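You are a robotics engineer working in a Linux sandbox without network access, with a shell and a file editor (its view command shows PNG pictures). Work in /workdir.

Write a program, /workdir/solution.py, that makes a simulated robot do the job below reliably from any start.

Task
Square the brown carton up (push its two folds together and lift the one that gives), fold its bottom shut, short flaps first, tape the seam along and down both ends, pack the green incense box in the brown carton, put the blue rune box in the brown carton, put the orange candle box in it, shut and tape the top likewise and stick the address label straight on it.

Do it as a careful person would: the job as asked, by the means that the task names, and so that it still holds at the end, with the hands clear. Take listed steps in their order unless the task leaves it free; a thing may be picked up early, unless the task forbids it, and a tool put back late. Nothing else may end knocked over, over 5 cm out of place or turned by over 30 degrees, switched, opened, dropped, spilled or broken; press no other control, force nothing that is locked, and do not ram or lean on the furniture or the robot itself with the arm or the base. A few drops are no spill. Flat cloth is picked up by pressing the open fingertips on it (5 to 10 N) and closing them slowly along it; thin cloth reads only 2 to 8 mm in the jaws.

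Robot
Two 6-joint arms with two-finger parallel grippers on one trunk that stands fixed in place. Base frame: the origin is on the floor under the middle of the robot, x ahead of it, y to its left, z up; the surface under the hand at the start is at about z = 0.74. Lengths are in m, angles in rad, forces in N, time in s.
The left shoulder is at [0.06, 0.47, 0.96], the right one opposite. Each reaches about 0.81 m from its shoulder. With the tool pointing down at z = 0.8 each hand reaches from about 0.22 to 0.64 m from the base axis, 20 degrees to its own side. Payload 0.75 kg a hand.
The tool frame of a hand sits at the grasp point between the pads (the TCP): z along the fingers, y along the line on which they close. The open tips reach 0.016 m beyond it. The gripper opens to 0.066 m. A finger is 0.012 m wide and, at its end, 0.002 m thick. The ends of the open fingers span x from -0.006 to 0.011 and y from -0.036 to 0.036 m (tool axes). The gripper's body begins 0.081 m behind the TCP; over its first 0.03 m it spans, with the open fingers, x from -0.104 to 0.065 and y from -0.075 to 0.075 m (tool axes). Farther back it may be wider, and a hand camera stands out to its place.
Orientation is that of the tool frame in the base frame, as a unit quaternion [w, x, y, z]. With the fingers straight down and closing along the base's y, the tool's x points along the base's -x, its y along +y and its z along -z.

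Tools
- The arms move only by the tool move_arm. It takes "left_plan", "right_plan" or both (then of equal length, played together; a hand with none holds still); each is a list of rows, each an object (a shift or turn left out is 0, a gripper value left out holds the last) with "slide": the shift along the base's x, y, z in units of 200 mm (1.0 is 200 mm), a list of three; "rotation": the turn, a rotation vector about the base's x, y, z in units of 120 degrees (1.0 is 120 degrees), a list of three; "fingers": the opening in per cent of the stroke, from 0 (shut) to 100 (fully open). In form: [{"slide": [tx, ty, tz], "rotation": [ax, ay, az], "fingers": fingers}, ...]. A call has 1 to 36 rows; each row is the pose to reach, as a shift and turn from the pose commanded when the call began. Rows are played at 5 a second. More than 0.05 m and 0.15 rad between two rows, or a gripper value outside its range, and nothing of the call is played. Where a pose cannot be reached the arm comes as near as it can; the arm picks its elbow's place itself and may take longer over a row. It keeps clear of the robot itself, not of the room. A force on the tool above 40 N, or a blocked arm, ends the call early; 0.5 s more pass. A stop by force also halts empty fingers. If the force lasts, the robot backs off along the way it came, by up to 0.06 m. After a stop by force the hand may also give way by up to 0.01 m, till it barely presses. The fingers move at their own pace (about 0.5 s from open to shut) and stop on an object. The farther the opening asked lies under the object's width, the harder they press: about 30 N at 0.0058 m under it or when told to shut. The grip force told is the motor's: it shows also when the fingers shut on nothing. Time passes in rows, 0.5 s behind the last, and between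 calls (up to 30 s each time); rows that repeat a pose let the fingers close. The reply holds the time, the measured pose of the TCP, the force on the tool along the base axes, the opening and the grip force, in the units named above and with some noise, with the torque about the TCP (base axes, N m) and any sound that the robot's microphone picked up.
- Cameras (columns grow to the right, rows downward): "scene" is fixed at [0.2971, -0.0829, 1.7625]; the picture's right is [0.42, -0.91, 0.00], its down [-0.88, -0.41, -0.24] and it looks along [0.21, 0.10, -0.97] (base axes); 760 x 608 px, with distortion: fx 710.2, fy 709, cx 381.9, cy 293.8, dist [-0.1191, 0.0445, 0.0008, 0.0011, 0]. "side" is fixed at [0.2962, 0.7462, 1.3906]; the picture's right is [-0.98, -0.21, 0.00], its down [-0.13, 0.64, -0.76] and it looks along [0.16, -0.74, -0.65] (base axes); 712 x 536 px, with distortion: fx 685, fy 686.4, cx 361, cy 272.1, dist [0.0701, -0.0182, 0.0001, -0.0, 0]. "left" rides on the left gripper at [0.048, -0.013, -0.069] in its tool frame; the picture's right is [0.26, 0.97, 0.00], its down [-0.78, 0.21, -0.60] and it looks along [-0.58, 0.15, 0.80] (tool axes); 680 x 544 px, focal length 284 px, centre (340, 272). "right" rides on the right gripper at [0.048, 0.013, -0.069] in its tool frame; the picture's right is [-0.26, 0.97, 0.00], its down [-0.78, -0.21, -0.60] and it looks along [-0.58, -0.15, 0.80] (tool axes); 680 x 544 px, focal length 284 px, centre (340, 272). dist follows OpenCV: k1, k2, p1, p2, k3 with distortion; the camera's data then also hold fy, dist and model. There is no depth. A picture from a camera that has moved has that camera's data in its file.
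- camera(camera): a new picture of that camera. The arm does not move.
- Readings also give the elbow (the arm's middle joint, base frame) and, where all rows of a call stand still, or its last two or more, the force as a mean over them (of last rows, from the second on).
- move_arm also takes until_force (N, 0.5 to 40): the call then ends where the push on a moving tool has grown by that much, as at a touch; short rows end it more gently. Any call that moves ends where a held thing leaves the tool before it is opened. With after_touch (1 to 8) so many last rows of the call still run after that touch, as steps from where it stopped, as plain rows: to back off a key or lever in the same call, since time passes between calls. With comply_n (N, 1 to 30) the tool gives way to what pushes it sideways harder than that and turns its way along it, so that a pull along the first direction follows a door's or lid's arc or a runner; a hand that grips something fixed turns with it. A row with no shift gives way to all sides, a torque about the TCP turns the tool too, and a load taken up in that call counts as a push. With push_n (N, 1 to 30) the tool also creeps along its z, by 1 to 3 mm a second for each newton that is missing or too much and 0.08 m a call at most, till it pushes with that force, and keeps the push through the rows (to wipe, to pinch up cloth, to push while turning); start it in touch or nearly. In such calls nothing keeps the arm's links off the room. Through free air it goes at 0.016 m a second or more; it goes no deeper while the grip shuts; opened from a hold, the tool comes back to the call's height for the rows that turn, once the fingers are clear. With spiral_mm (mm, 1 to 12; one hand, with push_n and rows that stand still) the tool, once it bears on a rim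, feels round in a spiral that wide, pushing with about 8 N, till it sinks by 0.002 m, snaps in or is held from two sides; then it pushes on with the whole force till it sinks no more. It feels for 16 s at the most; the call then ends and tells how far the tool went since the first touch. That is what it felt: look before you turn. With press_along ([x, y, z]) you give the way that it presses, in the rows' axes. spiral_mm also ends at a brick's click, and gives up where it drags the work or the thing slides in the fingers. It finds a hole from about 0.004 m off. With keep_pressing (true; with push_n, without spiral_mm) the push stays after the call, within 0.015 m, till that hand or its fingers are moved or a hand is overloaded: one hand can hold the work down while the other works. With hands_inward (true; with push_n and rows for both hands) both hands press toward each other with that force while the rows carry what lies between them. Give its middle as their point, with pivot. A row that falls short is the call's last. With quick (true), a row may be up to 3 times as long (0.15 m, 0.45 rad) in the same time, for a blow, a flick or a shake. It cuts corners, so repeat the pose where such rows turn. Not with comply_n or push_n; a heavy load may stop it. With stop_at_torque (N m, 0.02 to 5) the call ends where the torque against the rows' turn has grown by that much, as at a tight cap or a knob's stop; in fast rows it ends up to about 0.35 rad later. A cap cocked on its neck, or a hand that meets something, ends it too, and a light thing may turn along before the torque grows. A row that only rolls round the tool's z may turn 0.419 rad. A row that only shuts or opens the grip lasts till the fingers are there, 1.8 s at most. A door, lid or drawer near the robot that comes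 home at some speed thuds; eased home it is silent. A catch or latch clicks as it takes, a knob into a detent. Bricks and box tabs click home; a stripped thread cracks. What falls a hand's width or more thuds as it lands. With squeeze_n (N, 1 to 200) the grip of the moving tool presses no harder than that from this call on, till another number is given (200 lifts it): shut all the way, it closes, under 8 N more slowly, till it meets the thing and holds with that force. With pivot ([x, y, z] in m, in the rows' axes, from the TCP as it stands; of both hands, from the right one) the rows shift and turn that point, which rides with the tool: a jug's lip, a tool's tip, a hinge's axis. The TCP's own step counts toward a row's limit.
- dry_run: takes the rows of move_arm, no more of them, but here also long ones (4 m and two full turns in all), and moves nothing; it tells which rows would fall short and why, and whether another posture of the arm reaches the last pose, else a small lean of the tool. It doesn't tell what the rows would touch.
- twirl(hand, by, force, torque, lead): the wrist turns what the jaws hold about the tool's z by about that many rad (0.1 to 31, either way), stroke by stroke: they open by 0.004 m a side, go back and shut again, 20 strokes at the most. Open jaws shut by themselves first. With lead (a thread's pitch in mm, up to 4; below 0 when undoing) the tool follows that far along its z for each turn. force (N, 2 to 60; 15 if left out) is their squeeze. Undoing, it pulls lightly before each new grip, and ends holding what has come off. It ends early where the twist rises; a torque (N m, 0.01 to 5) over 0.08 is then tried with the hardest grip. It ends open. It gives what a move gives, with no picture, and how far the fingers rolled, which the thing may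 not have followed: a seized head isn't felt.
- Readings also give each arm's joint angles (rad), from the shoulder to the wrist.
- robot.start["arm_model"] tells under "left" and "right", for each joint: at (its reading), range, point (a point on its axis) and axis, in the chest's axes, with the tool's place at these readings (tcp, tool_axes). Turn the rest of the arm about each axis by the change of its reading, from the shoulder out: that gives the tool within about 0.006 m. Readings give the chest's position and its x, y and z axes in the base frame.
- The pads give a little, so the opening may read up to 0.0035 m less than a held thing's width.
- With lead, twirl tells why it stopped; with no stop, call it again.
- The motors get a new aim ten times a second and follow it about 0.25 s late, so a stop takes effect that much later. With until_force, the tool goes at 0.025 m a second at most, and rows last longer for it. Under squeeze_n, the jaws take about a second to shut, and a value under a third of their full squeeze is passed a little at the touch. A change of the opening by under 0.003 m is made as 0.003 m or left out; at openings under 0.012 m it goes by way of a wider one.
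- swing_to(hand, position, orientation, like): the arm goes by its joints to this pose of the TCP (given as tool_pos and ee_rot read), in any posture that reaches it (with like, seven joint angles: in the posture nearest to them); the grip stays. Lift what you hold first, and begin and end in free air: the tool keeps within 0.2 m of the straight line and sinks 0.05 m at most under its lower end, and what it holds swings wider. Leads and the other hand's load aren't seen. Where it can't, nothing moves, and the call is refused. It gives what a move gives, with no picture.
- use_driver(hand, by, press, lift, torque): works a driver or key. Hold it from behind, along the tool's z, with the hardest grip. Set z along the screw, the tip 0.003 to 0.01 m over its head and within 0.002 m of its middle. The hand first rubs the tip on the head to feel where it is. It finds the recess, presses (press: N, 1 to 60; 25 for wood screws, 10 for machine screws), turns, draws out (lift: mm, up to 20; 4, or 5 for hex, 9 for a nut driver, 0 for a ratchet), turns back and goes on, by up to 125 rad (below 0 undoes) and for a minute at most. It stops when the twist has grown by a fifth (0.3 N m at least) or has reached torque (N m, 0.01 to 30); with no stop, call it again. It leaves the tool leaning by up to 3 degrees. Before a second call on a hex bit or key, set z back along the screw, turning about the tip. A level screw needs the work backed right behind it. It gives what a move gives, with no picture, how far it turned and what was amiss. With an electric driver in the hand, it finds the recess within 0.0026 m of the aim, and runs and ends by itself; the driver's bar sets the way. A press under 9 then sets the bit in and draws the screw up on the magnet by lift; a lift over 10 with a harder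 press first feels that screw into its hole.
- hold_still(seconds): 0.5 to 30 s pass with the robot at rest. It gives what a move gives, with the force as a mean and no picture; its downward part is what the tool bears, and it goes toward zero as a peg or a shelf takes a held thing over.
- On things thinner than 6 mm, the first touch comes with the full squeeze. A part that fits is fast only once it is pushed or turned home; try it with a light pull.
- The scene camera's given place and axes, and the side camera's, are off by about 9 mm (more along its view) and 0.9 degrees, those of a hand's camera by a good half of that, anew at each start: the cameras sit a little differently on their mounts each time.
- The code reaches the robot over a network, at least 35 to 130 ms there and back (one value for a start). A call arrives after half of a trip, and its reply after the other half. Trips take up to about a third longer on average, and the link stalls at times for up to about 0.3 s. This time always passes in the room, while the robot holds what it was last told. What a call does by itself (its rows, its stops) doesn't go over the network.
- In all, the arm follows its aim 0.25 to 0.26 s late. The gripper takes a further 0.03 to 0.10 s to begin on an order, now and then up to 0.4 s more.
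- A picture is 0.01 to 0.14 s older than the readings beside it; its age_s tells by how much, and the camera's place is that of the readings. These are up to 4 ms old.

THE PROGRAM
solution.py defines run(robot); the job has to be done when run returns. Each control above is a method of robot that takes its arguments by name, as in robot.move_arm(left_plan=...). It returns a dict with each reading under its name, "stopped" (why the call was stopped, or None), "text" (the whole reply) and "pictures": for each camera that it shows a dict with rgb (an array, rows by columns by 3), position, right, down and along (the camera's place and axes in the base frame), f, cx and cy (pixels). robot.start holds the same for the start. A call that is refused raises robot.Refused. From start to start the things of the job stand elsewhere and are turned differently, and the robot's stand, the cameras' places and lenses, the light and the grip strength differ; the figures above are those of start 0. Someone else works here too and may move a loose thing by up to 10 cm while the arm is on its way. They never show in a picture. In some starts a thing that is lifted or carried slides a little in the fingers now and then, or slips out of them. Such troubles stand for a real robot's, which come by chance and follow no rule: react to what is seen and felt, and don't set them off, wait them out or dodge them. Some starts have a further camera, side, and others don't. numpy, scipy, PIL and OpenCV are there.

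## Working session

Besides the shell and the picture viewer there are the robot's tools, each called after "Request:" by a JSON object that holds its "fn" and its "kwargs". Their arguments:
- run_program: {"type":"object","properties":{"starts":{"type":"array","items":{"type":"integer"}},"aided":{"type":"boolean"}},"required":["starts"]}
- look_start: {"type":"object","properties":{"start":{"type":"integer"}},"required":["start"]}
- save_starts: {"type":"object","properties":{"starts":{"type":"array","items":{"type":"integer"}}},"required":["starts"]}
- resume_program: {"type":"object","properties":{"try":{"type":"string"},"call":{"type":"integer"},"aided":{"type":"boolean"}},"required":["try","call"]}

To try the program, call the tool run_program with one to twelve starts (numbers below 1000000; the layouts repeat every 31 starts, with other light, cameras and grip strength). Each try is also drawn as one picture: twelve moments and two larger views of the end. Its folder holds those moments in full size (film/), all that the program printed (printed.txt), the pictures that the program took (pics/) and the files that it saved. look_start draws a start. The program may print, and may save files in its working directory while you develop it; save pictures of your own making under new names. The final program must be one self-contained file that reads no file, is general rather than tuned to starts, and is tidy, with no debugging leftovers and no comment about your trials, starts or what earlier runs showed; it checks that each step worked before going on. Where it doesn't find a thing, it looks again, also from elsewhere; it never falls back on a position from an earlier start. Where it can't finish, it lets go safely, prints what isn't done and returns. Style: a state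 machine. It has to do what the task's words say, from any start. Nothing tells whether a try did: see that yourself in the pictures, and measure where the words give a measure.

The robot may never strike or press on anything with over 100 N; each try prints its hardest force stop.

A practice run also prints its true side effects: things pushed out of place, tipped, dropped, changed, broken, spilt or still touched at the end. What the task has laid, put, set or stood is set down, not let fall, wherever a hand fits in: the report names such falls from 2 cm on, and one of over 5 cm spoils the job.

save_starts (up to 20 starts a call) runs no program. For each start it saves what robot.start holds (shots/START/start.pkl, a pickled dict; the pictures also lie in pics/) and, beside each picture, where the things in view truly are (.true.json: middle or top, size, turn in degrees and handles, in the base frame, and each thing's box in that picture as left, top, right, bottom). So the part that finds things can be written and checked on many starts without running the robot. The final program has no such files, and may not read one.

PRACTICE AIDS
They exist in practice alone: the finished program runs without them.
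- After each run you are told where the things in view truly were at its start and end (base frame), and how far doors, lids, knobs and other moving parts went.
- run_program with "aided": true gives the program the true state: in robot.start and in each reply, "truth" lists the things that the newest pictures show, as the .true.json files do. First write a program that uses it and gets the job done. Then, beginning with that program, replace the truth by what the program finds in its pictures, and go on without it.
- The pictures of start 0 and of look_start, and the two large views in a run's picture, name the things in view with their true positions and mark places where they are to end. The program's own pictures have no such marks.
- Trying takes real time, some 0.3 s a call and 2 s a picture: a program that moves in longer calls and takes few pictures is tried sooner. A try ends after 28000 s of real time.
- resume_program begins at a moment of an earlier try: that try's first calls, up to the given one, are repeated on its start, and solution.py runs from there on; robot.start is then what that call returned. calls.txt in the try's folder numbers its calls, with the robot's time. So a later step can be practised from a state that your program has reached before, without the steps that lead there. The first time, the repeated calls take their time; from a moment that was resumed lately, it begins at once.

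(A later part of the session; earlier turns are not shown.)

```bash
cd /workdir; cat p/a_math.py p/b_things.py
```

```text
"""Erect a carton, tape it, pack three boxes, shut it and label it, with two soft arms."""

import itertools
import math

import cv2
import numpy as np
from scipy.spatial.transform import Rotation

X, Y, Z = np.eye(3)
rad, deg = math.radians, math.degrees


class Trouble(Exception):
    """A step did not turn out as it should."""


# ------------------------------------------------------------------ geometry

def vec(*numbers):
    return np.array(numbers, float)


def norm(v):
    return float(np.linalg.norm(v))


def unit(v):
    return v / np.maximum(np.linalg.norm(v, axis=-1, keepdims=True), 1e-12)


def wrap(angle, period=2 * math.pi):
    return (angle + period / 2) % period - period / 2


def ramp(start, end, step):
    """Values from start (left out) to end, at most a step apart."""
    return np.linspace(start, end, max(1, math.ceil(abs(end - start) / step)) + 1)[1:]


def rv(v):
    """Rotation matrix of a rotation vector."""
    return cv2.Rodrigues(np.array(v, float))[0]


def lg(R):
    """Rotation vector of a rotation matrix."""
    w = vec(R[2, 1] - R[1, 2], R[0, 2] - R[2, 0], R[1, 0] - R[0, 1]) / 2
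    s, c = norm(w), (R[0, 0] + R[1, 1] + R[2, 2] - 1) / 2
    if c < -0.9:
        return Rotation.from_matrix(R).as_rotvec()
    return w if s < 1e-9 else w * (math.atan2(s, c) / s)


def spin(axis, angle):
    """Rotation matrix, or matrices, about a coordinate axis."""
    i, j, R = (axis + 1) % 3, (axis + 2) % 3, np.zeros(np.shape(angle) + (3, 3))
    c, s = np.cos(angle), np.sin(angle)
    R[..., axis, axis], R[..., i, i], R[..., j, j], R[..., j, i], R[..., i, j] = 1, c, c, s, -s
    return R


def Rx(angle):
    return spin(0, angle)


def Ry(angle):
    return spin(1, angle)


def Rz(angle):
    return spin(2, angle)


def from_quat(q):
    return Rotation.from_quat(np.roll(q, -1)).as_matrix()


def to_quat(R):
    return np.roll(Rotation.from_matrix(R).as_quat(), 1).tolist()


class Pose:
    """A rigid frame; `@` chains frames or maps points."""

    def __init__(self, p=(0, 0, 0), R=None):
        self.p = np.array(p, float)
        self.R = np.eye(3) if R is None else R

    def __matmul__(self, other):
        if isinstance(other, Pose):
            return Pose(self.p + self.R @ other.p, self.R @ other.R)
        return np.asarray(other, float) @ self.R.T + self.p

    def inv(self):
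        return Pose(-self.R.T @ self.p, self.R.T)

    def moved(self, shift):
        return Pose(self.p + shift, self.R)

    def backed(self, distance):
        return self.moved(-self.R[:, 2] * distance)

    def toward(self, other, t):
        return Pose(self.p + (other.p - self.p) * t, rv(lg(other.R @ self.R.T) * t) @ self.R)

    def gap(self, other):
        return norm(other.p - self.p), norm(lg(other.R @ self.R.T))

    @property
    def yaw(self):
        return math.atan2(self.R[1, 0], self.R[0, 0])


def flat_pose(x, y, yaw, z=0.0):
    return Pose((x, y, z), Rz(yaw))


def aim(heading, lean, roll=0.0):
    """Tool axes (angles in degrees): fingers down, leant so that they point towards the heading."""
    return Rz(rad(heading)) @ Ry(rad(180 - lean)) @ Rz(rad(roll))


class Guess:
    """Numbers to be estimated: what is expected, how far off that may be (0: fixed) and the best value so far."""

    def __init__(self, expected, spread):
        self.expected, self.spread = np.array(expected, float), np.array(spread, float)
        self.value = self.expected.copy()

    @property
    def pose(self):
        return Pose(self.value[:3], rv(self.value[3:]))


# ------------------------------------------------------------------ arm model

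UPPER_ARM, FOREARM, HAND_LENGTH, ELBOW_BEND = 0.30594, 0.3, 0.1997, 0.1974
LIMITS = np.array([[-3.054, 3.054], [-1.815, 1.2217], [0.035, 3.107],
                   [-3.054, 3.054], [-1.8326, 2.199], [-3.054, 3.054]])
RANGE = np.array([[-1.2, 1.75], [-0.7, 1.19], [0.47, 2.9],          # the part of the limits that plans may use
                  [-3.0, 3.0], [-1.79, 2.15], [-3.0, 3.0]])
STRAIGHT_WRIST = 0.2                                                # tool paths keep the wrist bent by more than this
STIFFNESS = vec(78, 340, 320, 48, 110, 25)
STROKE = 0.066
TIP, FORE_CORNER, REAR_CORNER = vec(0.003, 0, 0.016), vec(-0.003, 0, 0.016), vec(0.0095, 0, 0.016)

# The hand as balls (x, y, z, radius; tool frame). A finger's y counts from its pad.
FINGER_BALLS = np.array([(x, r, z, r) for z, r, across in (
    (13.5, 2.5, (-1, 7)), (5, 3.5, (-3.5, 9)), (-5, 5, (-6, 10)), (-17, 7.5, (-8, 11)), (-33, 10.5, (-11, 12)),
    (-52, 14, (-14, 14)), (-72, 15, (-8, 8))) for x in across]) / 1000
HAND_BALLS = np.array([(0, y, -97, 18) for y in (-60, -30, 0, 30, 60)] + [
    (53, 0, -83, 17), (32, 0, -97, 12), (-82, 0, -118, 28), (-45, 0, -118, 18), (0, 0, -125, 32), (0, 0, -162, 31),
    (0, 0, -200, 37)]) / 1000
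FINGERTIPS = 20         # so many of an arm's first balls make up the fingers' free ends


class Limb:
    """The geometry of the left arm (side 1) or the right one (side -1)."""

    def __init__(self, side):
        self.side, self.mounting = side, Guess(np.zeros(3), (0.004, 0.0025, 0.0025))

    @property
    def shoulder(self):
        return vec(0.06, 0.47 * self.side, 0.96) + self.mounting.value

    def chain(self, q):
        """For one posture or many: the tool's pose, the elbow, the wrist and the joints' axes."""
        m = -self.side
        R = Rz(m * q[..., 0]) @ Ry(q[..., 1] + ELBOW_BEND)
        elbow, pitch = self.shoulder + R[..., 2] * UPPER_ARM, R[..., 1]
        R = R @ Ry(q[..., 2] - ELBOW_BEND)
        wrist, fore = elbow + R[..., 2] * FOREARM, R[..., 2]
        R = R @ Rz(m * q[..., 3])
        nod = R[..., 1]
        R = R @ Ry(q[..., 4]) @ Rz(m * q[..., 5])
        return Pose(wrist + R[..., 2] * HAND_LENGTH, R), elbow, wrist, (m * Z, pitch, pitch, m * fore, nod, m * R[..., 2])

    def fk(self, q):
        return self.chain(q)[0]

    def jacobian(self, q):
        tool, elbow, wrist, axes = self.chain(q)
        points = np.array([self.shoulder] * 2 + [elbow] + [wrist] * 3)
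        return tool, np.vstack([np.cross(axes, tool.p - points).T, np.transpose(axes)])

    def ik(self, poses, bend):
        """Postures for these poses with the wrist bent one way (1) or the other (-1); too far gives a straight elbow."""
        m, R = -self.side, np.array([pose.R for pose in poses])
        w = np.array([pose.p for pose in poses]) - R[..., 2] * HAND_LENGTH - self.shoulder
        c = ((w * w).sum(-1) - UPPER_ARM ** 2 - FOREARM ** 2) / (2 * UPPER_ARM * FOREARM)
        waist, elbow = np.arctan2(w[:, 1], w[:, 0]), np.arccos(np.clip(c, -1, 1))
        lift = (np.arctan2(np.hypot(w[:, 0], w[:, 1]), w[:, 2])
                - np.arctan2(FOREARM * np.sin(elbow), UPPER_ARM + FOREARM * np.cos(elbow)))
        M = bend * np.swapaxes(Rz(waist) @ Ry(lift + elbow), 1, 2) @ R
        return np.column_stack([m * waist, lift - ELBOW_BEND, elbow + ELBOW_BEND - np.maximum(c - 1, 0),
                                m * np.arctan2(M[:, 1, 2], M[:, 0, 2]), bend * np.arccos(np.clip(bend * M[:, 2, 2], -1, 1)),
                                m * np.arctan2(M[:, 2, 1], -M[:, 2, 0])])

    def sag_and_friction(self, q):
        """How far a joint's command has to lead its reading: against gravity, and against friction."""
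        tool, elbow, wrist, axes = self.chain(q)
        base, along = self.shoulder, tool.R[:, 2]
        links = [(0.8, base + (elbow - base) * 0.7), (0.32, elbow + (wrist - elbow) * 0.35),
                 (0.41, elbow + (wrist - elbow) * 0.8), (0.1, wrist + along * 0.04),
                 (0.55, wrist + along * 0.1 - tool.R[:, 0] * 0.01)]
        torque, mass, moment = np.zeros(6), 0.0, np.zeros(3)
        for j, pivot in zip(range(5, 0, -1), (wrist, wrist, wrist, elbow, base)):
            mass, moment = mass + links[j - 1][0], moment + links[j - 1][0] * links[j - 1][1]
            lever = moment - mass * pivot
            torque[j] = 9.81 * (lever[0] * axes[j][1] - lever[1] * axes[j][0])
        sag = vec(0, -1.85, 0.9, 0, -1.0, 0) - vec(0, 2.85, 2.9, 16, 7, 0) * torque
        return sag * 1e-3, vec(4.9, 4.0 + 1.2 * abs(torque[1]), 8.5, 4.3, 3.2, 7.5) * 1e-3

    def cover(self, postures, opening, held=None):
        """Middles (posture, ball, 3) and radii of the balls that cover the arm and what it holds."""
        fingers = [(FINGER_BALLS + vec(0, opening / 2, 0, 0)) * vec(1, side, 1, 1) for side in (1, -1)]
        own = np.vstack([np.stack(fingers, 1).reshape(-1, 4), HAND_BALLS] + ([] if held is None else [held]))
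        tool, elbow, wrist, _ = self.chain(postures)
        links = [wrist + (elbow - wrist) * t for t in np.linspace(0.15, 1, 7)]
        links += [elbow + (self.shoulder - elbow) * t for t in (0.2, 0.4, 0.6)]
        middles = np.concatenate([tool.p[:, None] + own[:, :3] @ np.swapaxes(tool.R, 1, 2), np.stack(links, 1)], 1)
        return middles, np.r_[own[:, 3], 0.04, 0.04, 0.034, 0.03, 0.03, 0.035, 0.05, 0.05, 0.05, 0.05]


def ease(postures):
    """How far a run of postures stays from what an arm cannot do (rad); below 0 it cannot follow it."""
    if len(postures) > 1 and np.abs(np.diff(postures, axis=0)).max() > 2.5:
        return -1.0
    return float(min((postures - RANGE[:, 0]).min(), (RANGE[:, 1] - postures).min(),
                     np.abs(postures[:, 4]).min() - STRAIGHT_WRIST))


# ------------------------------------------------------------------ things

TABLE, TRAY = 0.74, 0.749
LENGTH, WIDTH, HEIGHT, BOARD, FLAP = 0.22, 0.15, 0.101, 0.0035, 0.075
HALF_LENGTH, HALF_WIDTH = LENGTH / 2 + BOARD, WIDTH / 2 + BOARD
HINGE = {"left": 0.0472, "right": 0.0472, "near": 0.0513, "far": 0.0513}
ON_FLAPS, ON_BOTTOM = HINGE["near"] + FLAP, HINGE["near"] + BOARD / 2
BOXES = {"green incense box": ("green", (0.15, 0.036, 0.026)), "blue rune box": ("blue", (0.085, 0.052, 0.032)),
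         "orange candle box": ("orange", (0.055, 0.055, 0.05))}
LABEL_LENGTH, LABEL_WIDTH, FEEDER_TOP = 0.114, 0.076, 0.824
ROLLER = 0.0125
ROUGHLY, CLOSELY = (0.03, 0.03, 0, 0, 0, 0.3), (0.004, 0.004, 0, 0, 0, 0.04)       # spreads of a pose on a level top


class Solid:
    """A box shape, or a drum about its z: the pose of its middle, its size and its colour."""

    def __init__(self, pose, size, colour=None, drum=False):
        self.pose = pose if isinstance(pose, Pose) else Pose(pose)
        self.half, self.colour, self.drum = np.asarray(size, float) / 2, colour, drum

    def placed(self, frame):
        return Solid(frame @ self.pose, self.half * 2, self.colour, self.drum)

    def distance(self, points):
        """Signed distance of points from its surface."""
        local = (points - self.pose.p) @ self.pose.R
        d = np.abs(local) - self.half
        if self.drum:
            d[..., 0], d[..., 1] = np.hypot(local[..., 0], local[..., 1]) - self.half[0], -1
        return np.linalg.norm(np.maximum(d, 0), axis=-1) + np.minimum(d.max(axis=-1), 0)

    def corners(self):
        if self.drum:
            return self.pose @ self.edges(0.02)[0]
        return self.pose @ (self.half * np.array(list(itertools.product((-1, 1), repeat=3))))

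    def edges(self, step):
        """Points along its edges and the edges' directions, in its own frame."""
        if self.drum:
            angle = ramp(0, 2 * math.pi, min(0.6, step / self.half[0]))
            rim = Rz(np.tile(angle, 2))
            return rim[..., 0] * self.half[0] + np.repeat([Z, -Z], len(angle), 0) * self.half[2], rim[..., 1]
        points, directions = [], []
        for axis in np.flatnonzero(self.half > step / 2):
            along, n = np.eye(3)[axis], round(2 * self.half[axis] / step)
            run = ((np.arange(n) + 0.5) / n * 2 - 1)[:, None] * along
            points += [(run + np.insert(signs, axis, 0)) * self.half for signs in itertools.product((-1, 1), repeat=2)]
            directions += [np.tile(along, (4 * n, 1))]
        return np.vstack(points), np.vstack(directions)

    def hit(self, eye, rays):
        """How far along each ray from the eye it is met (inf if not), and its normal there."""
        o, d = (eye - self.pose.p) @ self.pose.R, rays @ self.pose.R + 1e-12
        near, far = (-self.half * np.sign(d) - o) / d, (self.half * np.sign(d) - o) / d
        if self.drum:
            a, b = (d[:, :2] ** 2).sum(1), d[:, :2] @ o[:2]
            root = b * b - a * (o[:2] @ o[:2] - self.half[0] ** 2)
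            root = np.sign(root) * np.sqrt(np.abs(root))
            near[:, :2], far[:, :2] = ((-b - root) / a)[:, None], ((-b + root) / a)[:, None]
        depth = near.max(1)
        return np.where((depth < far.min(1)) & (depth > 0), depth, np.inf), self.pose.R.T[near.argmax(1)]

    def balls(self, radius):
        """Rows (x, y, z, radius) of balls that roughly fill it."""
        grid = [np.linspace(-1, 1, math.ceil(h / radius * 1.3)) * (h - radius) if h > radius else [0] for h in self.half]
        middles = self.pose @ np.array(list(itertools.product(*grid)))
        middles = middles[self.distance(middles) < -0.5 * min(radius, self.half.min())]
        return np.column_stack([middles, np.full(len(middles), radius)])


class Thing:
    """Solids that move as one. Its pose is a base, a correction that is being estimated, and how it rests."""

    def __init__(self, name, parts, rest=Pose(), symmetry=2 * math.pi):
        self.name, self.parts, self.rest, self.symmetry = name, parts, rest, symmetry
        self.base = self.shift = None
        self.put(Pose())

    def put(self, base, spread=ROUGHLY):
        self.base, self.shift = base, Guess(np.zeros(6), spread)

    @property
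    def ground(self):
        return self.base @ self.shift.pose

    @property
    def pose(self):
        return self.ground @ self.rest

    def solids(self):
        pose = self.pose
        return [part.placed(pose) for part in self.shape()]

    @property
    def centre(self):
        return np.mean([solid.pose.p for solid in self.solids()], axis=0)

    def shape(self):
        return self.parts

    def guesses(self):
        return [self.shift]


class Carton(Thing):
    """The carton about the middle of its walls: x along it to the left, y to the near wall, z to the end in work.

    Its form is the angle between its walls, then how far each flap of that end is folded (degrees).
    """

    FLAPS = tuple(HINGE)

    def __init__(self):
        super().__init__("brown carton", [])
        self.form, self.bottom_shut = Guess((2, 0, 0, 0, 0), np.zeros(5)), False
        self.lay()

    def lay(self):
        self.rest, self.lying = Pose(Z * (TABLE + HALF_WIDTH), Rx(-math.pi / 2)), True

    def stand(self):
        self.rest, self.lying = Pose(Z * (TABLE + self.foot)), False

    def expect(self, **angles):
        """Set angles, by the name of a flap or as skew, each as (value, spread); the others stay as they are."""
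        form = Guess(self.form.value, np.zeros(5))
        for name, (value, spread) in angles.items():
            i = (("skew",) + self.FLAPS).index(name)
            form.expected[i], form.value[i], form.spread[i] = value, value, spread
        self.form = form

    @property
    def foot(self):
        return ON_BOTTOM if self.bottom_shut else ON_FLAPS

    @property
    def skew(self):
        return self.form.value[0]

    def flap(self, name):
        return self.form.value[1 + self.FLAPS.index(name)]

    @property
    def middle(self):
        return self.pose @ Pose(-X * WIDTH / 2 * math.cos(rad(self.skew)))

    @property
    def top(self):
        """The frame at the height of the walls' upper edge."""
        return self.middle @ Pose(Z * HEIGHT / 2)

    def shape(self):
        """The four walls, the four flaps of the end in work, then the other four."""
        across = -vec(math.cos(rad(self.skew)), math.sin(rad(self.skew)), 0)
        near = Y * WIDTH / 2
        sides = ((near + (X * LENGTH + across * WIDTH) / 2, across, WIDTH),
                 (near + (across * WIDTH - X * LENGTH) / 2, -across, WIDTH),
                 (near, X, LENGTH), (near + across * WIDTH, -X, LENGTH))
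        walls, flaps = [], {1: [], -1: []}
        for name, (inner, along, width) in zip(self.FLAPS, sides):
            wall = Pose(inner, np.column_stack([along, (-along[1], along[0], 0), Z])) @ Pose(Y * BOARD / 2)
            walls.append(Solid(wall, (width, BOARD, HEIGHT), "card"))
            for end, angle in ((1, self.flap(name)), (-1, 90.0 * self.bottom_shut)):
                plate = wall @ Pose(Z * end * HINGE[name], Rx(end * rad(angle))) @ Pose(Z * end * FLAP / 2)
                flaps[end].append(Solid(plate, (width - 0.004, BOARD, FLAP), "card"))
        return walls + flaps[1] + flaps[-1]

    def guesses(self):
        return [self.shift, self.form]


def make_box(name):
    colour, size = BOXES[name]
    return Thing(name, [Solid(Pose(), size, colour)], Pose(Z * (TRAY + size[2] / 2)), math.pi)


def make_gun():
    """The tape gun about its roller: x from the handle to the roller, y to the roll, z up as it lies."""
    return Thing("tape gun", [Solid((-0.229, 0.032, 0), (0.129, 0.02, 0.03), "red"),
                              Solid((-0.105, 0.059, 0), (0.074, 0.074, 0.05), "red", drum=True),
                              Solid((-0.105, 0.059, 0), (0.107, 0.107, 0.048), "tape", drum=True),
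                              Solid((0, 0, 0), (0.025, 0.025, 0.052), "dark", drum=True),
                              Solid((-0.09, 0.02, -0.0275), (0.19, 0.05, 0.003))], Pose(Z * (TRAY + 0.029)))


def make_feeder():
    """The feeder about its label, x from the label's free end inwards."""
    return Thing("label feeder", [Solid(Pose(), (LABEL_LENGTH, LABEL_WIDTH, 0.0006), "white"),
                                  Solid((0.03, 0, -0.0385), (0.109, 0.118, 0.073), "dark")], Pose(Z * FEEDER_TOP))


def make_tray(name, length, width):
    return Thing(name, [Solid(Pose(), (length, width, TRAY - TABLE), "card")], Pose(Z * (TRAY + TABLE) / 2), math.pi)


def make_leaflet():
    """The leaflet about the middle of its foot; it leans towards x."""
    sheet = Pose(R=Ry(rad(30))) @ Pose(Z * 0.15)
    return Thing("leaflet", [Solid(sheet, (0.003, 0.42, 0.3), "white")], Pose(Z * (TABLE + 0.004)))
```

```bash
cd /workdir; cat p/c_sight.py
```

```text
# ------------------------------------------------------------------ sight

# Colours as hue (degrees) with its tolerance and a range of strength, in log ratios against neutral grey.
COLOURS = {"card": (54, 26, 0.2, 0.75), "tape": (58, 22, 0.62, 2.0), "orange": (57, 18, 0.85, 3.0),
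           "red": (8, 22, 0.55, 3.0), "blue": (-112, 35, 0.35, 3.0), "green": (140, 25, 0.62, 3.0)}
SHADES = {"white": (1.26, 9), "grey": (0.65, 1.45), "dark": (-1, 0.76)}        # lightness against the table's


def soft(value, width):
    """0 well below zero, 1 well above."""
    return np.clip(0.5 + value / width, 0, 1)


class Camera:
    """A camera, and what is learnt about how it truly sits on its mount."""

    def __init__(self, name, arm=None):
        self.name, self.arm = name, arm
        scale = 0.55 if arm else 1.0
        self.error = Guess(np.zeros(6), vec(0.006, 0.006, 0.01, 0.011, 0.011, 0.011) * scale)
        self.mount = None


class View:
    """One picture, with the arms' readings at its time."""

    def __init__(self, camera, picture, arms):
        self.camera, self.readings = camera, {arm: (arm.read, arm.width) for arm in arms}
        u, _, v = np.linalg.svd(np.column_stack([picture["right"], picture["down"], picture["along"]]))
        self.mount = Pose(picture["position"], u @ v)
        if camera.arm:
            camera.mount = self.mount = camera.arm.told.fk(camera.arm.read).inv() @ self.mount
        self.focal, self.centre = vec(picture["f"], picture.get("fy", picture["f"])), vec(picture["cx"], picture["cy"])
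        self.dist = picture.get("dist", np.zeros(5))
        self.rgb = cv2.GaussianBlur(np.asarray(picture["rgb"], np.float32), (0, 0), 0.6)
        self.size = vec(self.rgb.shape[1], self.rgb.shape[0])
        self.light = self.rgb.max(axis=2) / 255
        tint = -np.diff(np.log(cv2.GaussianBlur(self.rgb, (0, 0), 0.7) + 4), axis=2)
        greyish = (np.abs(tint - (0.05, 0.13)) < (0.11, 0.22)).all(axis=2) & (self.light > 0.3) & (self.light < 0.95)
        plenty = greyish.sum() > 3000
        tint -= np.median(tint[greyish], axis=0) if plenty else np.float32((0.06, 0.12))
        self.light /= np.percentile(self.light[greyish], 40) if plenty else 0.5
        self.strength, self.hue = cv2.cartToPolar(tint[..., 0].copy(), tint[..., 1].copy(), angleInDegrees=True)
        self.masks = {}

    def guesses(self):
        arm = self.camera.arm
        return [self.camera.error] + ([arm.offsets, arm.mounting] if arm else [])

    @property
    def pose(self):
        arm, pose = self.camera.arm, self.mount @ self.camera.error.pose
        return arm.fk(self.readings[arm][0] + arm.offsets.value) @ pose if arm else pose

    def mask(self, colour):
        """How well each pixel has that colour, from 0 to 1."""
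        if colour not in self.masks:
            if colour in COLOURS:
                hue, tolerance, low, high = COLOURS[colour]
                fits = (soft(tolerance - np.abs(wrap(self.hue - hue, 360)), 12) * soft(self.strength - low, 0.12)
                        * soft(high - self.strength, 0.2) * soft(self.light - 0.34, 0.16))
            else:
                low, high = SHADES[colour]
                fits = (soft(self.light - low, 0.14) * soft(high - self.light, 0.14)
                        * soft((0.4 if colour == "dark" else 0.17) - self.strength, 0.1))
            self.masks[colour] = fits.astype(np.float32)
        return self.masks[colour]

    def project(self, points, pose=None):
        """Pixels of points; what is behind the camera or far to its side lands far outside the picture."""
        pose = pose or self.pose
        local = (points - pose.p) @ pose.R
        xy = local[..., :2] / np.maximum(local[..., 2:], 1e-4)
        x, y, (k1, k2, p1, p2, k3) = xy[..., 0], xy[..., 1], self.dist
        r = np.minimum(x * x + y * y, 1.3 * ((self.size / 2 / self.focal) ** 2).sum())
        gain = 1 + r * (k1 + r * (k2 + r * k3))
        bent = np.stack([x * gain + 2 * p1 * x * y + p2 * (r + 2 * x * x),
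                         y * gain + 2 * p2 * x * y + p1 * (r + 2 * y * y)], -1)
        return np.clip(bent * self.focal + self.centre, -1e4, 1e4)

    def shows(self, points, pose=None):
        """Which points are in the picture and not hidden by the arms."""
        pose = pose or self.pose
        pixels = self.project(points, pose)
        free = ((pixels > 4) & (pixels < self.size - 5)).all(-1)
        rays, reach = unit(points - pose.p), np.linalg.norm(points - pose.p, axis=-1)
        for arm, (read, width) in self.readings.items():
            middles, radii = arm.cover((read + arm.offsets.value)[None], width)
            own = arm is self.camera.arm
            middles = middles[0] - (self.pose @ self.camera.error.pose.inv() if own else pose).p
            room = (middles ** 2).sum(1) - (radii + (0.002 if own else 0.006)) ** 2
            along = rays[free] @ middles[room > 2e-4].T
            free[free] = ((along < np.sqrt(room[room > 2e-4])) | (along > reach[free][:, None])).all(1)
        return free

    @staticmethod
    def sample(image, pixels):
        return cv2.remap(image, pixels.astype(np.float32), None, cv2.INTER_LINEAR, borderMode=cv2.BORDER_REPLICATE)


class Outline:
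    """Points on the edges of a thing that should show in a view, and where the picture has them."""

    def __init__(self, view, thing, others=(), parts=None, step=0.008):
        self.view, self.thing = view, thing
        solids, pose = thing.solids(), view.pose
        parts = [i for i, solid in enumerate(solids) if solid.colour] if parts is None else parts
        edges = [solids[i].edges(step) for i in parts]
        self.part = np.repeat(parts, [len(points) for points, _ in edges])
        self.local = np.vstack([points for points, _ in edges])
        along = np.vstack([directions @ solids[i].pose.R.T for i, (_, directions) in zip(parts, edges)])
        points = self.points(solids)
        solids = solids + list(others)

        def cast(targets):
            hits = [solid.hit(pose.p, unit(targets - pose.p)) for solid in solids]
            first, index = np.argmin([depth for depth, _ in hits], axis=0), np.arange(len(targets))
            return (np.array([depth for depth, _ in hits])[first, index], np.array([n for _, n in hits])[first, index],
                    first)

        reach = np.linalg.norm(points - pose.p, axis=1)
        seen = view.shows(points, pose) & (cast(points)[0] > reach - 0.0015)
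        self.keep(seen)
        points, along, reach = points[seen], along[seen], reach[seen]
        aside = unit(np.cross(points - pose.p, along)) * (reach * 1.2 / view.focal[0])[:, None]
        (depth_a, normal_a, solid_a), (depth_b, normal_b, solid_b) = cast(points + aside), cast(points - aside)
        colours, own = np.array([str(solid.colour) for solid in solids]), len(solids) - len(others)
        mine_a, mine_b = [np.isfinite(depth) & (first < own) & (colours[first] == colours[self.part])
                          for depth, first in ((depth_a, solid_a), (depth_b, solid_b))]
        step_in_depth = np.abs(np.minimum(depth_a, 9) - np.minimum(depth_b, 9)) > 0.012
        real = (mine_a != mine_b) | (mine_a & (step_in_depth | (np.abs((normal_a * normal_b).sum(1)) < 0.9)))
        self.keep(real)
        self.pixels, self.rim = view.project(points[real], pose), (mine_a != mine_b)[real]
        tangent = unit(view.project(points[real] + along[real] * 0.001, pose) - self.pixels)
        self.normal = tangent[:, ::-1] * (1, -1)
        outward = view.project((points + aside * np.where(mine_a, -1, 1)[:, None])[real], pose) - self.pixels
        self.normal *= np.sign((self.normal * outward).sum(1))[:, None]
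        self.colour = colours[self.part]
        self.offset = self.clarity = np.zeros(len(self.pixels))

    def keep(self, which):
        self.part, self.local = self.part[which], self.local[which]

    def points(self, solids):
        R, p = np.array([solid.pose.R for solid in solids]), np.array([solid.pose.p for solid in solids])
        return (R[self.part] @ self.local[..., None])[..., 0] + p[self.part]

    def match(self, reach):
        """Look across each edge, so many pixels either way, for a step that has the thing's colour on its inner side."""
        if not len(self.pixels):
            return self
        steps = np.arange(-math.ceil(reach) - 3, math.ceil(reach) + 4)
        line = self.pixels[:, None] + self.normal[:, None] * steps[:, None]
        side = (self.normal[:, ::-1] * (1, -1))[:, None]
        profile = sum(View.sample(self.view.rgb, line + side * shift) for shift in (-1.5, 0, 1.5)) / 3
        change = profile[:, 2:] - profile[:, :-2]
        grey = change.mean(axis=2, keepdims=True)
        edge = np.sqrt(grey[..., 0] ** 2 + 2.5 * ((change - grey) ** 2).sum(axis=2))
        member = np.zeros(line.shape[:2])
        for colour in set(self.colour):
            member[self.colour == colour] = View.sample(self.view.mask(colour), line[self.colour == colour])
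        inner, outer, here = member[:, :-6], member[:, 6:], edge[:, 2:-2]
        gate = np.where(self.rim[:, None], (0.1 + 0.9 * inner) * (1 - 0.7 * outer), 0.1 + 0.5 * np.maximum(inner, outer))
        peak = (here >= edge[:, 1:-3]) & (here >= edge[:, 3:-1])
        merit = peak * gate * here / (here + 10) * np.exp(-0.5 * (steps[3:-3] / reach) ** 2)
        best, index = merit.argmax(1), np.arange(len(merit))
        before, top, after = (edge[index, best + k] for k in (1, 2, 3))
        self.offset = steps[3:-3][best] + np.clip(0.5 * (after - before) / (2 * top - before - after + 1e-6), -0.5, 0.5)
        self.clarity = soft(merit[index, best] - 0.14, 0.14)
        return self

    def misses(self, points):
        return ((self.view.project(points) - self.pixels) * self.normal).sum(1) - self.offset


def solids_of(things, but=None):
    return [solid for thing in things if thing is not but for solid in thing.solids()]


def fit(sought, views, things, reaches, calibrate=False):
    """Adjust the sought things till their edges lie on those in the pictures, looking ever less far for these.

    The other things may hide parts of them. To calibrate is to adjust the arms and cameras along with them.
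    """
    guesses = dict.fromkeys(guess for owner in sought + (views if calibrate else []) for guess in owner.guesses())
    sightings = list(itertools.product(views, sought))
    free = [(guess, i) for guess in guesses for i in np.flatnonzero(guess.spread)]
    spread = np.array([guess.spread[i] for guess, i in free])
    for reach in reaches:
        others = {thing: solids_of(things, thing) for thing in sought}
        outlines = [Outline(view, thing, others[thing]).match(reach) for view, thing in sightings]
        outlines = [outline for outline in outlines if len(outline.pixels) > 5]
        sightings = [(outline.view, outline.thing) for outline in outlines]
        if not outlines:
            return
        trust = np.concatenate([o.clarity * (o.rim | (reach <= 6)) / (1 + len(o.pixels) / 60) for o in outlines])

        points = [outline.points(outline.thing.solids()) for outline in outlines]
        errors, columns = [outline.misses(p) for outline, p in zip(outlines, points)], []
        for guess, i in free:
            guess.value[i] += guess.spread[i] * 1e-3
            moved = {thing: thing.solids() for thing in {o.thing for o in outlines} if guess in thing.guesses()}
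            columns.append(np.concatenate([o.misses(o.points(moved[o.thing])) if o.thing in moved else
                                           o.misses(p) if guess in o.view.guesses() else error
                                           for o, p, error in zip(outlines, points, errors)]))
            guess.value[i] -= guess.spread[i] * 1e-3
        error, move = np.concatenate(errors), np.zeros(len(free))
        J = (np.array(columns) - error).T * 1e3
        stray = np.array([guess.value[i] - guess.expected[i] for guess, i in free]) / spread
        for scale in np.geomspace(reach, max(0.7, reach / 5), 6):
            weight = trust / (1 + ((error + J @ move) / scale) ** 2) ** 2 / max(1.0, reach / 3) ** 2
            move = -np.linalg.solve(J.T @ (J * weight[:, None]) + np.eye(len(free)), J.T @ (weight * error) + stray)
        for (guess, i), change in zip(free, move * spread):
            guess.value[i] += change


def agreement(thing, views, things, parts=None):
    """The share of a thing's rim, as it should show in these views, that the pictures bear out."""
    outlines = [Outline(view, thing, solids_of(things, thing), parts).match(3) for view in views]
    borne_out = sum((outline.clarity * outline.rim * (np.abs(outline.offset) < 3)).sum() for outline in outlines)
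    return borne_out / max(sum(outline.rim.sum() for outline in outlines), 20)


def from_above(view, middle, half, z, cell):
    """The points of a level square, rows along x and columns along y, and their pixels."""
    ticks = np.arange(-round(half / cell), round(half / cell) + 1) * cell
    points = np.stack(np.broadcast_arrays(middle[0] + ticks[:, None], middle[1] + ticks, z), -1)
    return points, view.project(points)


def table_edge(view, cell=0.005):
    """How far ahead of the robot the grey of the table begins."""
    points, pixels = from_above(view, (0.3, 0), 0.6, TABLE, cell)
    grey, shown = View.sample(view.mask("grey"), pixels), view.shows(points)
    rise = ((grey[4:] - grey[:-4]) * shown[4:] * shown[:-4]).sum(1)
    ahead = points[2:-2, 0, 0]
    return ahead[np.argmax(np.convolve(rise, np.ones(3), "same") * (ahead > 0.17) * (ahead < 0.43))]


def candidates(thing, view, around, reach, yaws, others, edge, count=3, cell=0.004):
    """Ground poses within reach of a point at which the thing's colours best cover those of the picture.

    What other solids cover, or lies off the table's edge, counts neither way.
    """
    solids = [solid.placed(thing.rest) for solid in thing.shape() if solid.colour]
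    corners = [solid.corners() for solid in solids]
    pivot = np.vstack(corners).mean(0) * (1, 1, 0)
    level, eye = np.vstack(corners)[:, 2].mean(), view.pose.p
    size = max(np.linalg.norm((points - pivot)[:, :2], axis=1).max() for points in corners) * 1.4 + 0.03
    points, pixels = from_above(view, around, reach + size, level, cell)
    free = np.ones(view.light.shape, np.uint8)
    for solid in others:
        cv2.fillConvexPoly(free, cv2.convexHull(np.int32(view.project(solid.corners()))), 0)
    on_table = points[..., 0] + (points[..., 0] - eye[0]) * (level - TABLE) / (eye[2] - level) > edge
    shown = view.shows(points) * on_table * View.sample(free, pixels)
    side, colours = 2 * round(size / cell) + 1, [solid.colour for solid in solids]
    maps = {colour: (shown * (2 * View.sample(view.mask(colour), pixels) - 1)).astype(np.float32) for colour in colours}
    scores = []
    for yaw in yaws:
        stamp = np.zeros((side, side), np.uint8)
        for k in np.argsort([-norm(solid.pose.p - eye * Z) for solid in solids]):
            placed = (corners[k] - pivot) @ Rz(yaw).T + (around[0], around[1], 0)
            cast = eye + (placed - eye) * ((level - eye[2]) / (placed[:, 2:] - eye[2]))
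            hull = cv2.convexHull(np.int32(((cast[:, :2] - around[:2]) / cell + side // 2)[:, ::-1] * 8))
            cv2.fillConvexPoly(stamp, hull, list(maps).index(colours[k]) + 1, shift=3)
        ring = (cv2.dilate(stamp, np.ones((7, 7), np.uint8)) > 0) & (stamp == 0)
        score = 0
        for k, image in enumerate(maps.values()):
            inside = stamp == k + 1
            kernel = inside / max(inside.sum(), 30) - 0.5 * ring / ring.sum()
            score = score + cv2.matchTemplate(image, kernel.astype(np.float32), cv2.TM_CCORR) / len(maps) / 1.5
        scores.append(score)
    scores, found = np.array(scores), []
    offsets = (np.arange(scores.shape[1]) - scores.shape[1] // 2) * cell
    for _ in range(count):
        k, i, j = np.unravel_index(scores.argmax(), scores.shape)
        ground = flat_pose(around[0] + offsets[i], around[1] + offsets[j], yaws[k]) @ Pose(-pivot)
        found.append((float(scores[k, i, j]), ground))
        alike = np.abs(wrap(np.asarray(yaws) - yaws[k], thing.symmetry)) < 0.4
        scores[alike, max(0, i - 8):i + 9, max(0, j - 8):j + 9] = -9
    return found
```

```bash
cd /workdir; cat p/d_motion.py p/e_plan.py
```

```text
# ------------------------------------------------------------------ motion

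class Arm(Limb):
    """One soft arm: where it is, where it is meant to be, and the command that takes it there."""

    def __init__(self, hand, side):
        super().__init__(side)
        self.hand, self.told = hand, Limb(side)                                         # as the robot believes it to be
        self.offsets = Guess(np.zeros(6), np.radians([0.8, 0.5, 0.5, 2.5, 1.6, 2.2]))   # true angles less readings
        self.camera = Camera(hand, self)
        self.read = self.goal = self.asked = self.sent = None
        self.rub = np.zeros(6)          # the side on which each joint's friction bears
        self.trim = np.zeros(6)         # what feedback has added to the command
        self.load = None                # (weight in N, its place in the tool frame)
        self.held = None                # balls that cover what it holds, in the tool frame
        self.width = 0.0

    def take(self, reply):
        q = np.delete(np.array(reply[self.hand + "_joint angles"], float), 2)
        tool, J = self.told.jacobian(q)
        self.read = q + np.linalg.pinv(J[:3], 0.05) @ (np.array(reply[self.hand + "_tool_pos"]) - tool.p)
        self.width = reply[self.hand + "_gripper_width"]

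    def restart(self, reply):
        """The robot has put its command where the arm stands."""
        self.sent = Pose(reply[self.hand + "_tool_pos"], from_quat(reply[self.hand + "_ee_rot"]))
        self.goal, self.asked, self.rub, self.trim = self.q, self.read, np.zeros(6), np.zeros(6)

    @property
    def q(self):
        return self.read + self.offsets.value

    @property
    def pose(self):
        return self.fk(self.q)

    @property
    def aim(self):
        return self.fk(self.goal)

    def balls(self, postures=None, opening=None):
        postures = self.q[None] if postures is None else postures
        return self.cover(postures, self.width if opening is None else opening, self.held)

    def command(self, q, push=None):
        """The posture to ask for so that the arm goes to posture q, bearing its load and pushing with (force, point)."""
        self.rub = np.clip(self.rub + (q - self.goal) / 0.002, -1, 1)
        self.goal = q
        sag, friction = self.sag_and_friction(q)
        lead = sag + friction * self.rub + self.trim
        tool, J = self.jacobian(q)
        for force, point in ([(self.load[0] * Z, self.load[1])] if self.load else []) + ([push] if push else []):
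            lead = lead + J.T @ np.r_[force, np.cross(tool.R @ point, force)] / STIFFNESS
        return np.clip(q - self.offsets.value + lead, LIMITS[:, 0] + 0.003, LIMITS[:, 1] - 0.003)


class Step:
    """A pose on a tool path, with the force to push with at a point of the tool."""

    def __init__(self, pose, force=None, at=TIP):
        self.pose, self.push = pose, None if force is None else (force, at)

    def moved(self, shift):
        return Step(self.pose.moved(shift))

    def backed(self, distance):
        return Step(self.pose.backed(distance))


def touch(frame, point, axes, at=TIP, force=None):
    """The step that puts a point of the tool on a point of a frame; axes and force are given in that frame too."""
    return Step(frame @ Pose(point - axes @ at, axes), None if force is None else frame.R @ force, at)


def filled(poses, step):
    """The poses after the first, with others between them so that they are at most a step (m) apart."""
    path = []
    for start, end in zip(poses, poses[1:]):
        shift, turn = start.gap(end)
        path += [start.toward(end, t) for t in ramp(0, 1, 1 / max(1, shift / step, turn / min(0.15, step * 6)))]
    return path


def rows_between(arm, start, end):
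    """Into how many rows a move between two postures has to be cut."""
    n = max(1, math.ceil(np.abs(end - start).max() / 0.14))
    while True:
        tool = arm.fk(np.linspace(start, end, n + 1))
        shift = np.linalg.norm(np.diff(tool.p, axis=0), axis=1).max()
        turn = np.arccos(np.clip(((tool.R[1:] * tool.R[:-1]).sum(axis=(1, 2)) - 1) / 2, -1, 1)).max()
        worst = max(shift / 0.044, turn / 0.135)
        if worst <= 1:
            return n
        n = max(n + 1, math.ceil(n * worst))


class Body:
    """Both arms and the cameras, in true (calibrated) coordinates."""

    def __init__(self, robot):
        self.robot = robot
        self.arms = self.left, self.right = Arm("left", 1), Arm("right", -1)
        self.scene = Camera("scene")
        self.heard = []
        for arm in self.arms:
            arm.take(robot.start)
            arm.restart(robot.start)
            View(arm.camera, robot.start["pictures"][arm.hand], self.arms)

    def other(self, arm):
        return self.left if arm is self.right else self.right

    def call(self, name, **arguments):
        try:
            reply = getattr(self.robot, name)(**arguments)
        except self.robot.Refused as refusal:
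            raise Trouble(f"{name} was refused: {refusal}") from None
        if "left_tool_pos" in reply:
            for arm in self.arms:
                arm.take(reply)
        if reply.get("heard"):
            self.heard.append(str(reply["heard"]))
        return reply

    def picture(self, camera):
        return View(camera, self.call("camera", camera=camera.name)["pictures"][camera.name], self.arms)

    def check(self, reply, arms):
        fault = reply["stopped"] or next((key for key in reply if "out of reach" in key), None)
        if fault:
            for arm in arms:
                arm.restart(reply)
            raise Trouble(fault)

    def swing(self, arm, q):
        """Go to a posture by the joints; this also fixes what the command is."""
        asked = arm.command(q)
        pose = arm.told.fk(asked)
        reply = self.call("swing_to", hand=arm.hand, position=pose.p.tolist(), orientation=to_quat(pose.R),
                          like=np.insert(asked, 2, 0).tolist())
        arm.asked, arm.sent = asked, pose
        self.check(reply, [arm])

    def play(self, plans, opening=None, **options):
        """Play lists of (posture, push), one for each arm, together."""
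        rows = {arm: [] for arm in plans}
        for i in range(max(len(plan) for plan in plans.values())):
            asked = {arm: arm.command(*plan[min(i, len(plan) - 1)]) for arm, plan in plans.items()}
            parts = max(rows_between(arm, arm.asked, asked[arm]) for arm in plans)
            for arm in plans:
                rows[arm] += [arm.told.fk(q) for q in np.linspace(arm.asked, asked[arm], parts + 1)[1:]]
                arm.asked = asked[arm]
        fingers = {} if opening is None else {"fingers": float(np.clip(opening / STROKE * 100, 0, 100))}
        for first in range(0, len(rows[next(iter(plans))]), 36):
            arguments = dict(options)
            for arm in plans:
                base, part = arm.sent, rows[arm][first:first + 36]
                arguments[arm.hand + "_plan"] = [{"slide": ((pose.p - base.p) / 0.2).tolist(), **fingers,
                                                  "rotation": (lg(pose.R @ base.R.T) / rad(120)).tolist()} for pose in part]
                arm.sent = part[-1]
            self.check(self.call("move_arm", **arguments), plans)

    def follow(self, paths, opening=None):
        """Follow lists of steps, one for each arm, together."""
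        plans = {}
        for arm, steps in paths.items():
            postures = arm.ik([step.pose for step in steps], np.sign(arm.goal[4]))
            if ease(np.vstack([arm.goal, postures])) < -0.12:
                raise Trouble(f"the {arm.hand} arm cannot follow its path")
            plans[arm] = [(q, step.push) for q, step in zip(postures, steps)]
        self.play(plans, opening)

    def go(self, targets, step=0.025, opening=None):
        """Straight moves to a step, one for each arm, at so many metres a row."""
        n = max(len(filled([arm.aim, target.pose], step)) for arm, target in targets.items())
        self.follow({arm: [Step(arm.aim.toward(target.pose, t)) for t in ramp(0, 1, 1 / n)]
                     for arm, target in targets.items()}, opening)

    def pass_through(self, arm, postures, opening=None):
        """Go through postures by the joints. A straight wrist is crossed by swings, as tool paths stick there."""
        fine = [q for a, b in zip([arm.goal] + postures, postures)
                for q in a + (b - a) * ramp(0, 1, 0.13 / max(np.abs(b - a).max(), 1e-6))[:, None]]
        run, crossing = [], abs(arm.goal[4]) < STRAIGHT_WRIST * 0.9
        for q in fine:
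            bent = abs(q[4]) > STRAIGHT_WRIST * 0.9
            if bent and not crossing:
                run.append((q, None))
                continue
            if run:
                self.play({arm: run}, opening)
            run, crossing = [], not bent
            if bent or (np.abs(q - arm.goal).max() > 0.6 and abs(q[4]) > 0.06):
                self.swing(arm, q)
        if run or opening is not None:
            self.play({arm: run or [(arm.goal, None)]}, opening)

    def settle(self, *arms, within=0.0012):
        """In free air, take out what is left between aim and reading."""
        for _ in range(3):
            off = [arm for arm in arms
                   if norm(arm.pose @ TIP - arm.aim @ TIP) > within or arm.pose.gap(arm.aim)[1] > 0.012]
            if not off:
                break
            for arm in off:
                error = arm.goal - arm.q
                matters = np.abs(error) > vec(1, 1, 1.5, 2.5, 2.5, 5) * 1e-3
                turning = matters & (np.sign(error) != np.sign(arm.rub))
                arm.rub = np.where(matters, np.sign(error), arm.rub)
                arm.trim = np.clip(arm.trim + np.where(turning, 0.3, 0.9) * error * matters, -0.06, 0.06)
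            self.play({arm: [(arm.goal, None)] for arm in off})

    def grip(self, arms, opening):
        self.play({arm: [(arm.goal, None)] * 2 for arm in arms}, opening)


# ------------------------------------------------------------------ planning

ROOMY = 0.04            # clearances count up to this


def clearance(balls, solids, touchable=(), other=None):
    """For each posture, how far the balls stay from the solids and from other balls. Fingertips may meet the touchable."""
    middles, radii = balls
    room = np.full(middles.shape[:2], ROOMY)
    for solid, first in [(solid, 0) for solid in solids] + [(solid, FINGERTIPS) for solid in touchable]:
        extent = np.abs(solid.pose.R) @ solid.half + ROOMY
        near = (np.abs(middles - solid.pose.p) < extent + radii[:, None]).all(-1)
        near[:, :first] = False
        if near.any():
            room[near] = np.minimum(room[near], solid.distance(middles[near]) - radii[np.nonzero(near)[1]])
    room = room.min(1)
    if other is not None:
        theirs = np.broadcast_to(other[0], (len(middles),) + other[0].shape[1:])
        squares = ((middles ** 2).sum(-1)[..., None] + (theirs ** 2).sum(-1)[:, None]
                   - 2 * middles @ np.swapaxes(theirs, 1, 2))
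        room = np.minimum(room, (np.sqrt(np.maximum(squares, 0)) - radii[:, None] - other[1]).min(axis=(1, 2)))
    return room


class Way:
    """A way of doing a tool path: the option that gave it, its postures and how well it goes."""

    def __init__(self, option, postures, merit):
        self.option, self.postures, self.merit = option, postures, merit
        self.room = ROOMY

    @property
    def start(self):
        return self.postures[0]


def ways(arm, make, options, solids, touchable=(), opening=0.0, other=None, cost=None, least=0.002, bends=(1, -1),
         enough=0.015):
    """Among the tool paths make(*option), the best that the arm can follow clear of everything; None if there is none.

    Of two that both go with ease, the one of less cost(*option) wins.
    """
    feasible = []
    for option in options:
        poses = [step.pose for step in make(*option)]
        for bend in bends:
            postures = arm.ik(poses, bend)
            slack = ease(postures)
            if slack > 0:
                merit = min(slack, 0.2) - (cost(*option) if cost else 0) - 0.004 * np.abs(postures[0] - arm.goal).sum()
                feasible.append(Way(option, postures, merit))
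    best = None
    for way in sorted(feasible, key=lambda way: -way.merit):
        if best and way.merit <= best.merit:
            break
        way.room = clearance(arm.balls(way.postures, opening), solids, touchable, other).min()
        way.merit -= 25 * max(0, enough - way.room)
        if way.room > least and (best is None or way.merit > best.merit):
            best = way
    return best


def route(arm, goal, solids, other, opening=None, allowed=None):
    """Postures, ending at the goal, between which the joints can turn evenly without meeting anything."""
    start, random = arm.goal, np.random.default_rng(0)
    opening = max(arm.width, opening or 0)

    def room(postures):
        return clearance(arm.balls(postures, opening), solids, (), other)

    ends = np.array([start, goal])
    tight = room(ends)
    tight = np.minimum(tight * 0.7, tight - 0.002)

    def free(a, b):
        postures = np.linspace(a, b, 2 + int((np.abs(b - a) * (14, 14, 11, 5, 6, 3)).sum() * 2))
        need = (tight + 0.03 * np.abs(postures[:, None] - ends).sum(-1)).min(1)
        return (allowed is None or allowed(postures)) and (room(postures) > np.minimum(need, 0.02)).all()

    if free(start, goal):
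        return [goal]
    reached = [[start], [goal]]
    for attempt in range(400):
        for end, near, far in ((0, *reached), (1, *reached[::-1])):
            wild = min(1.0, 0.15 + attempt / 120)
            via = (ends[end] + (ends[1 - end] - ends[end]) * random.uniform(0, 0.5) * random.integers(0, 2, 6)
                   - vec(0, 0.6, 0, 0, 0, 0) * random.uniform(0.1, 1) + random.normal(0, wild, 6) * (0.3, 0.2, 0.4, 1, 0.7, 1))
            via = np.clip(via, RANGE[:, 0], RANGE[:, 1])
            if not free(ends[end], via):
                continue
            near.append(via)
            for partner in [far[0]] + sorted(far[1:], key=lambda q: np.abs(q - via).sum())[:2]:
                if free(via, partner):
                    return ([via, partner] if end == 0 else [partner, via]) + [goal]
    raise Trouble(f"no free way for the {arm.hand} arm")
```

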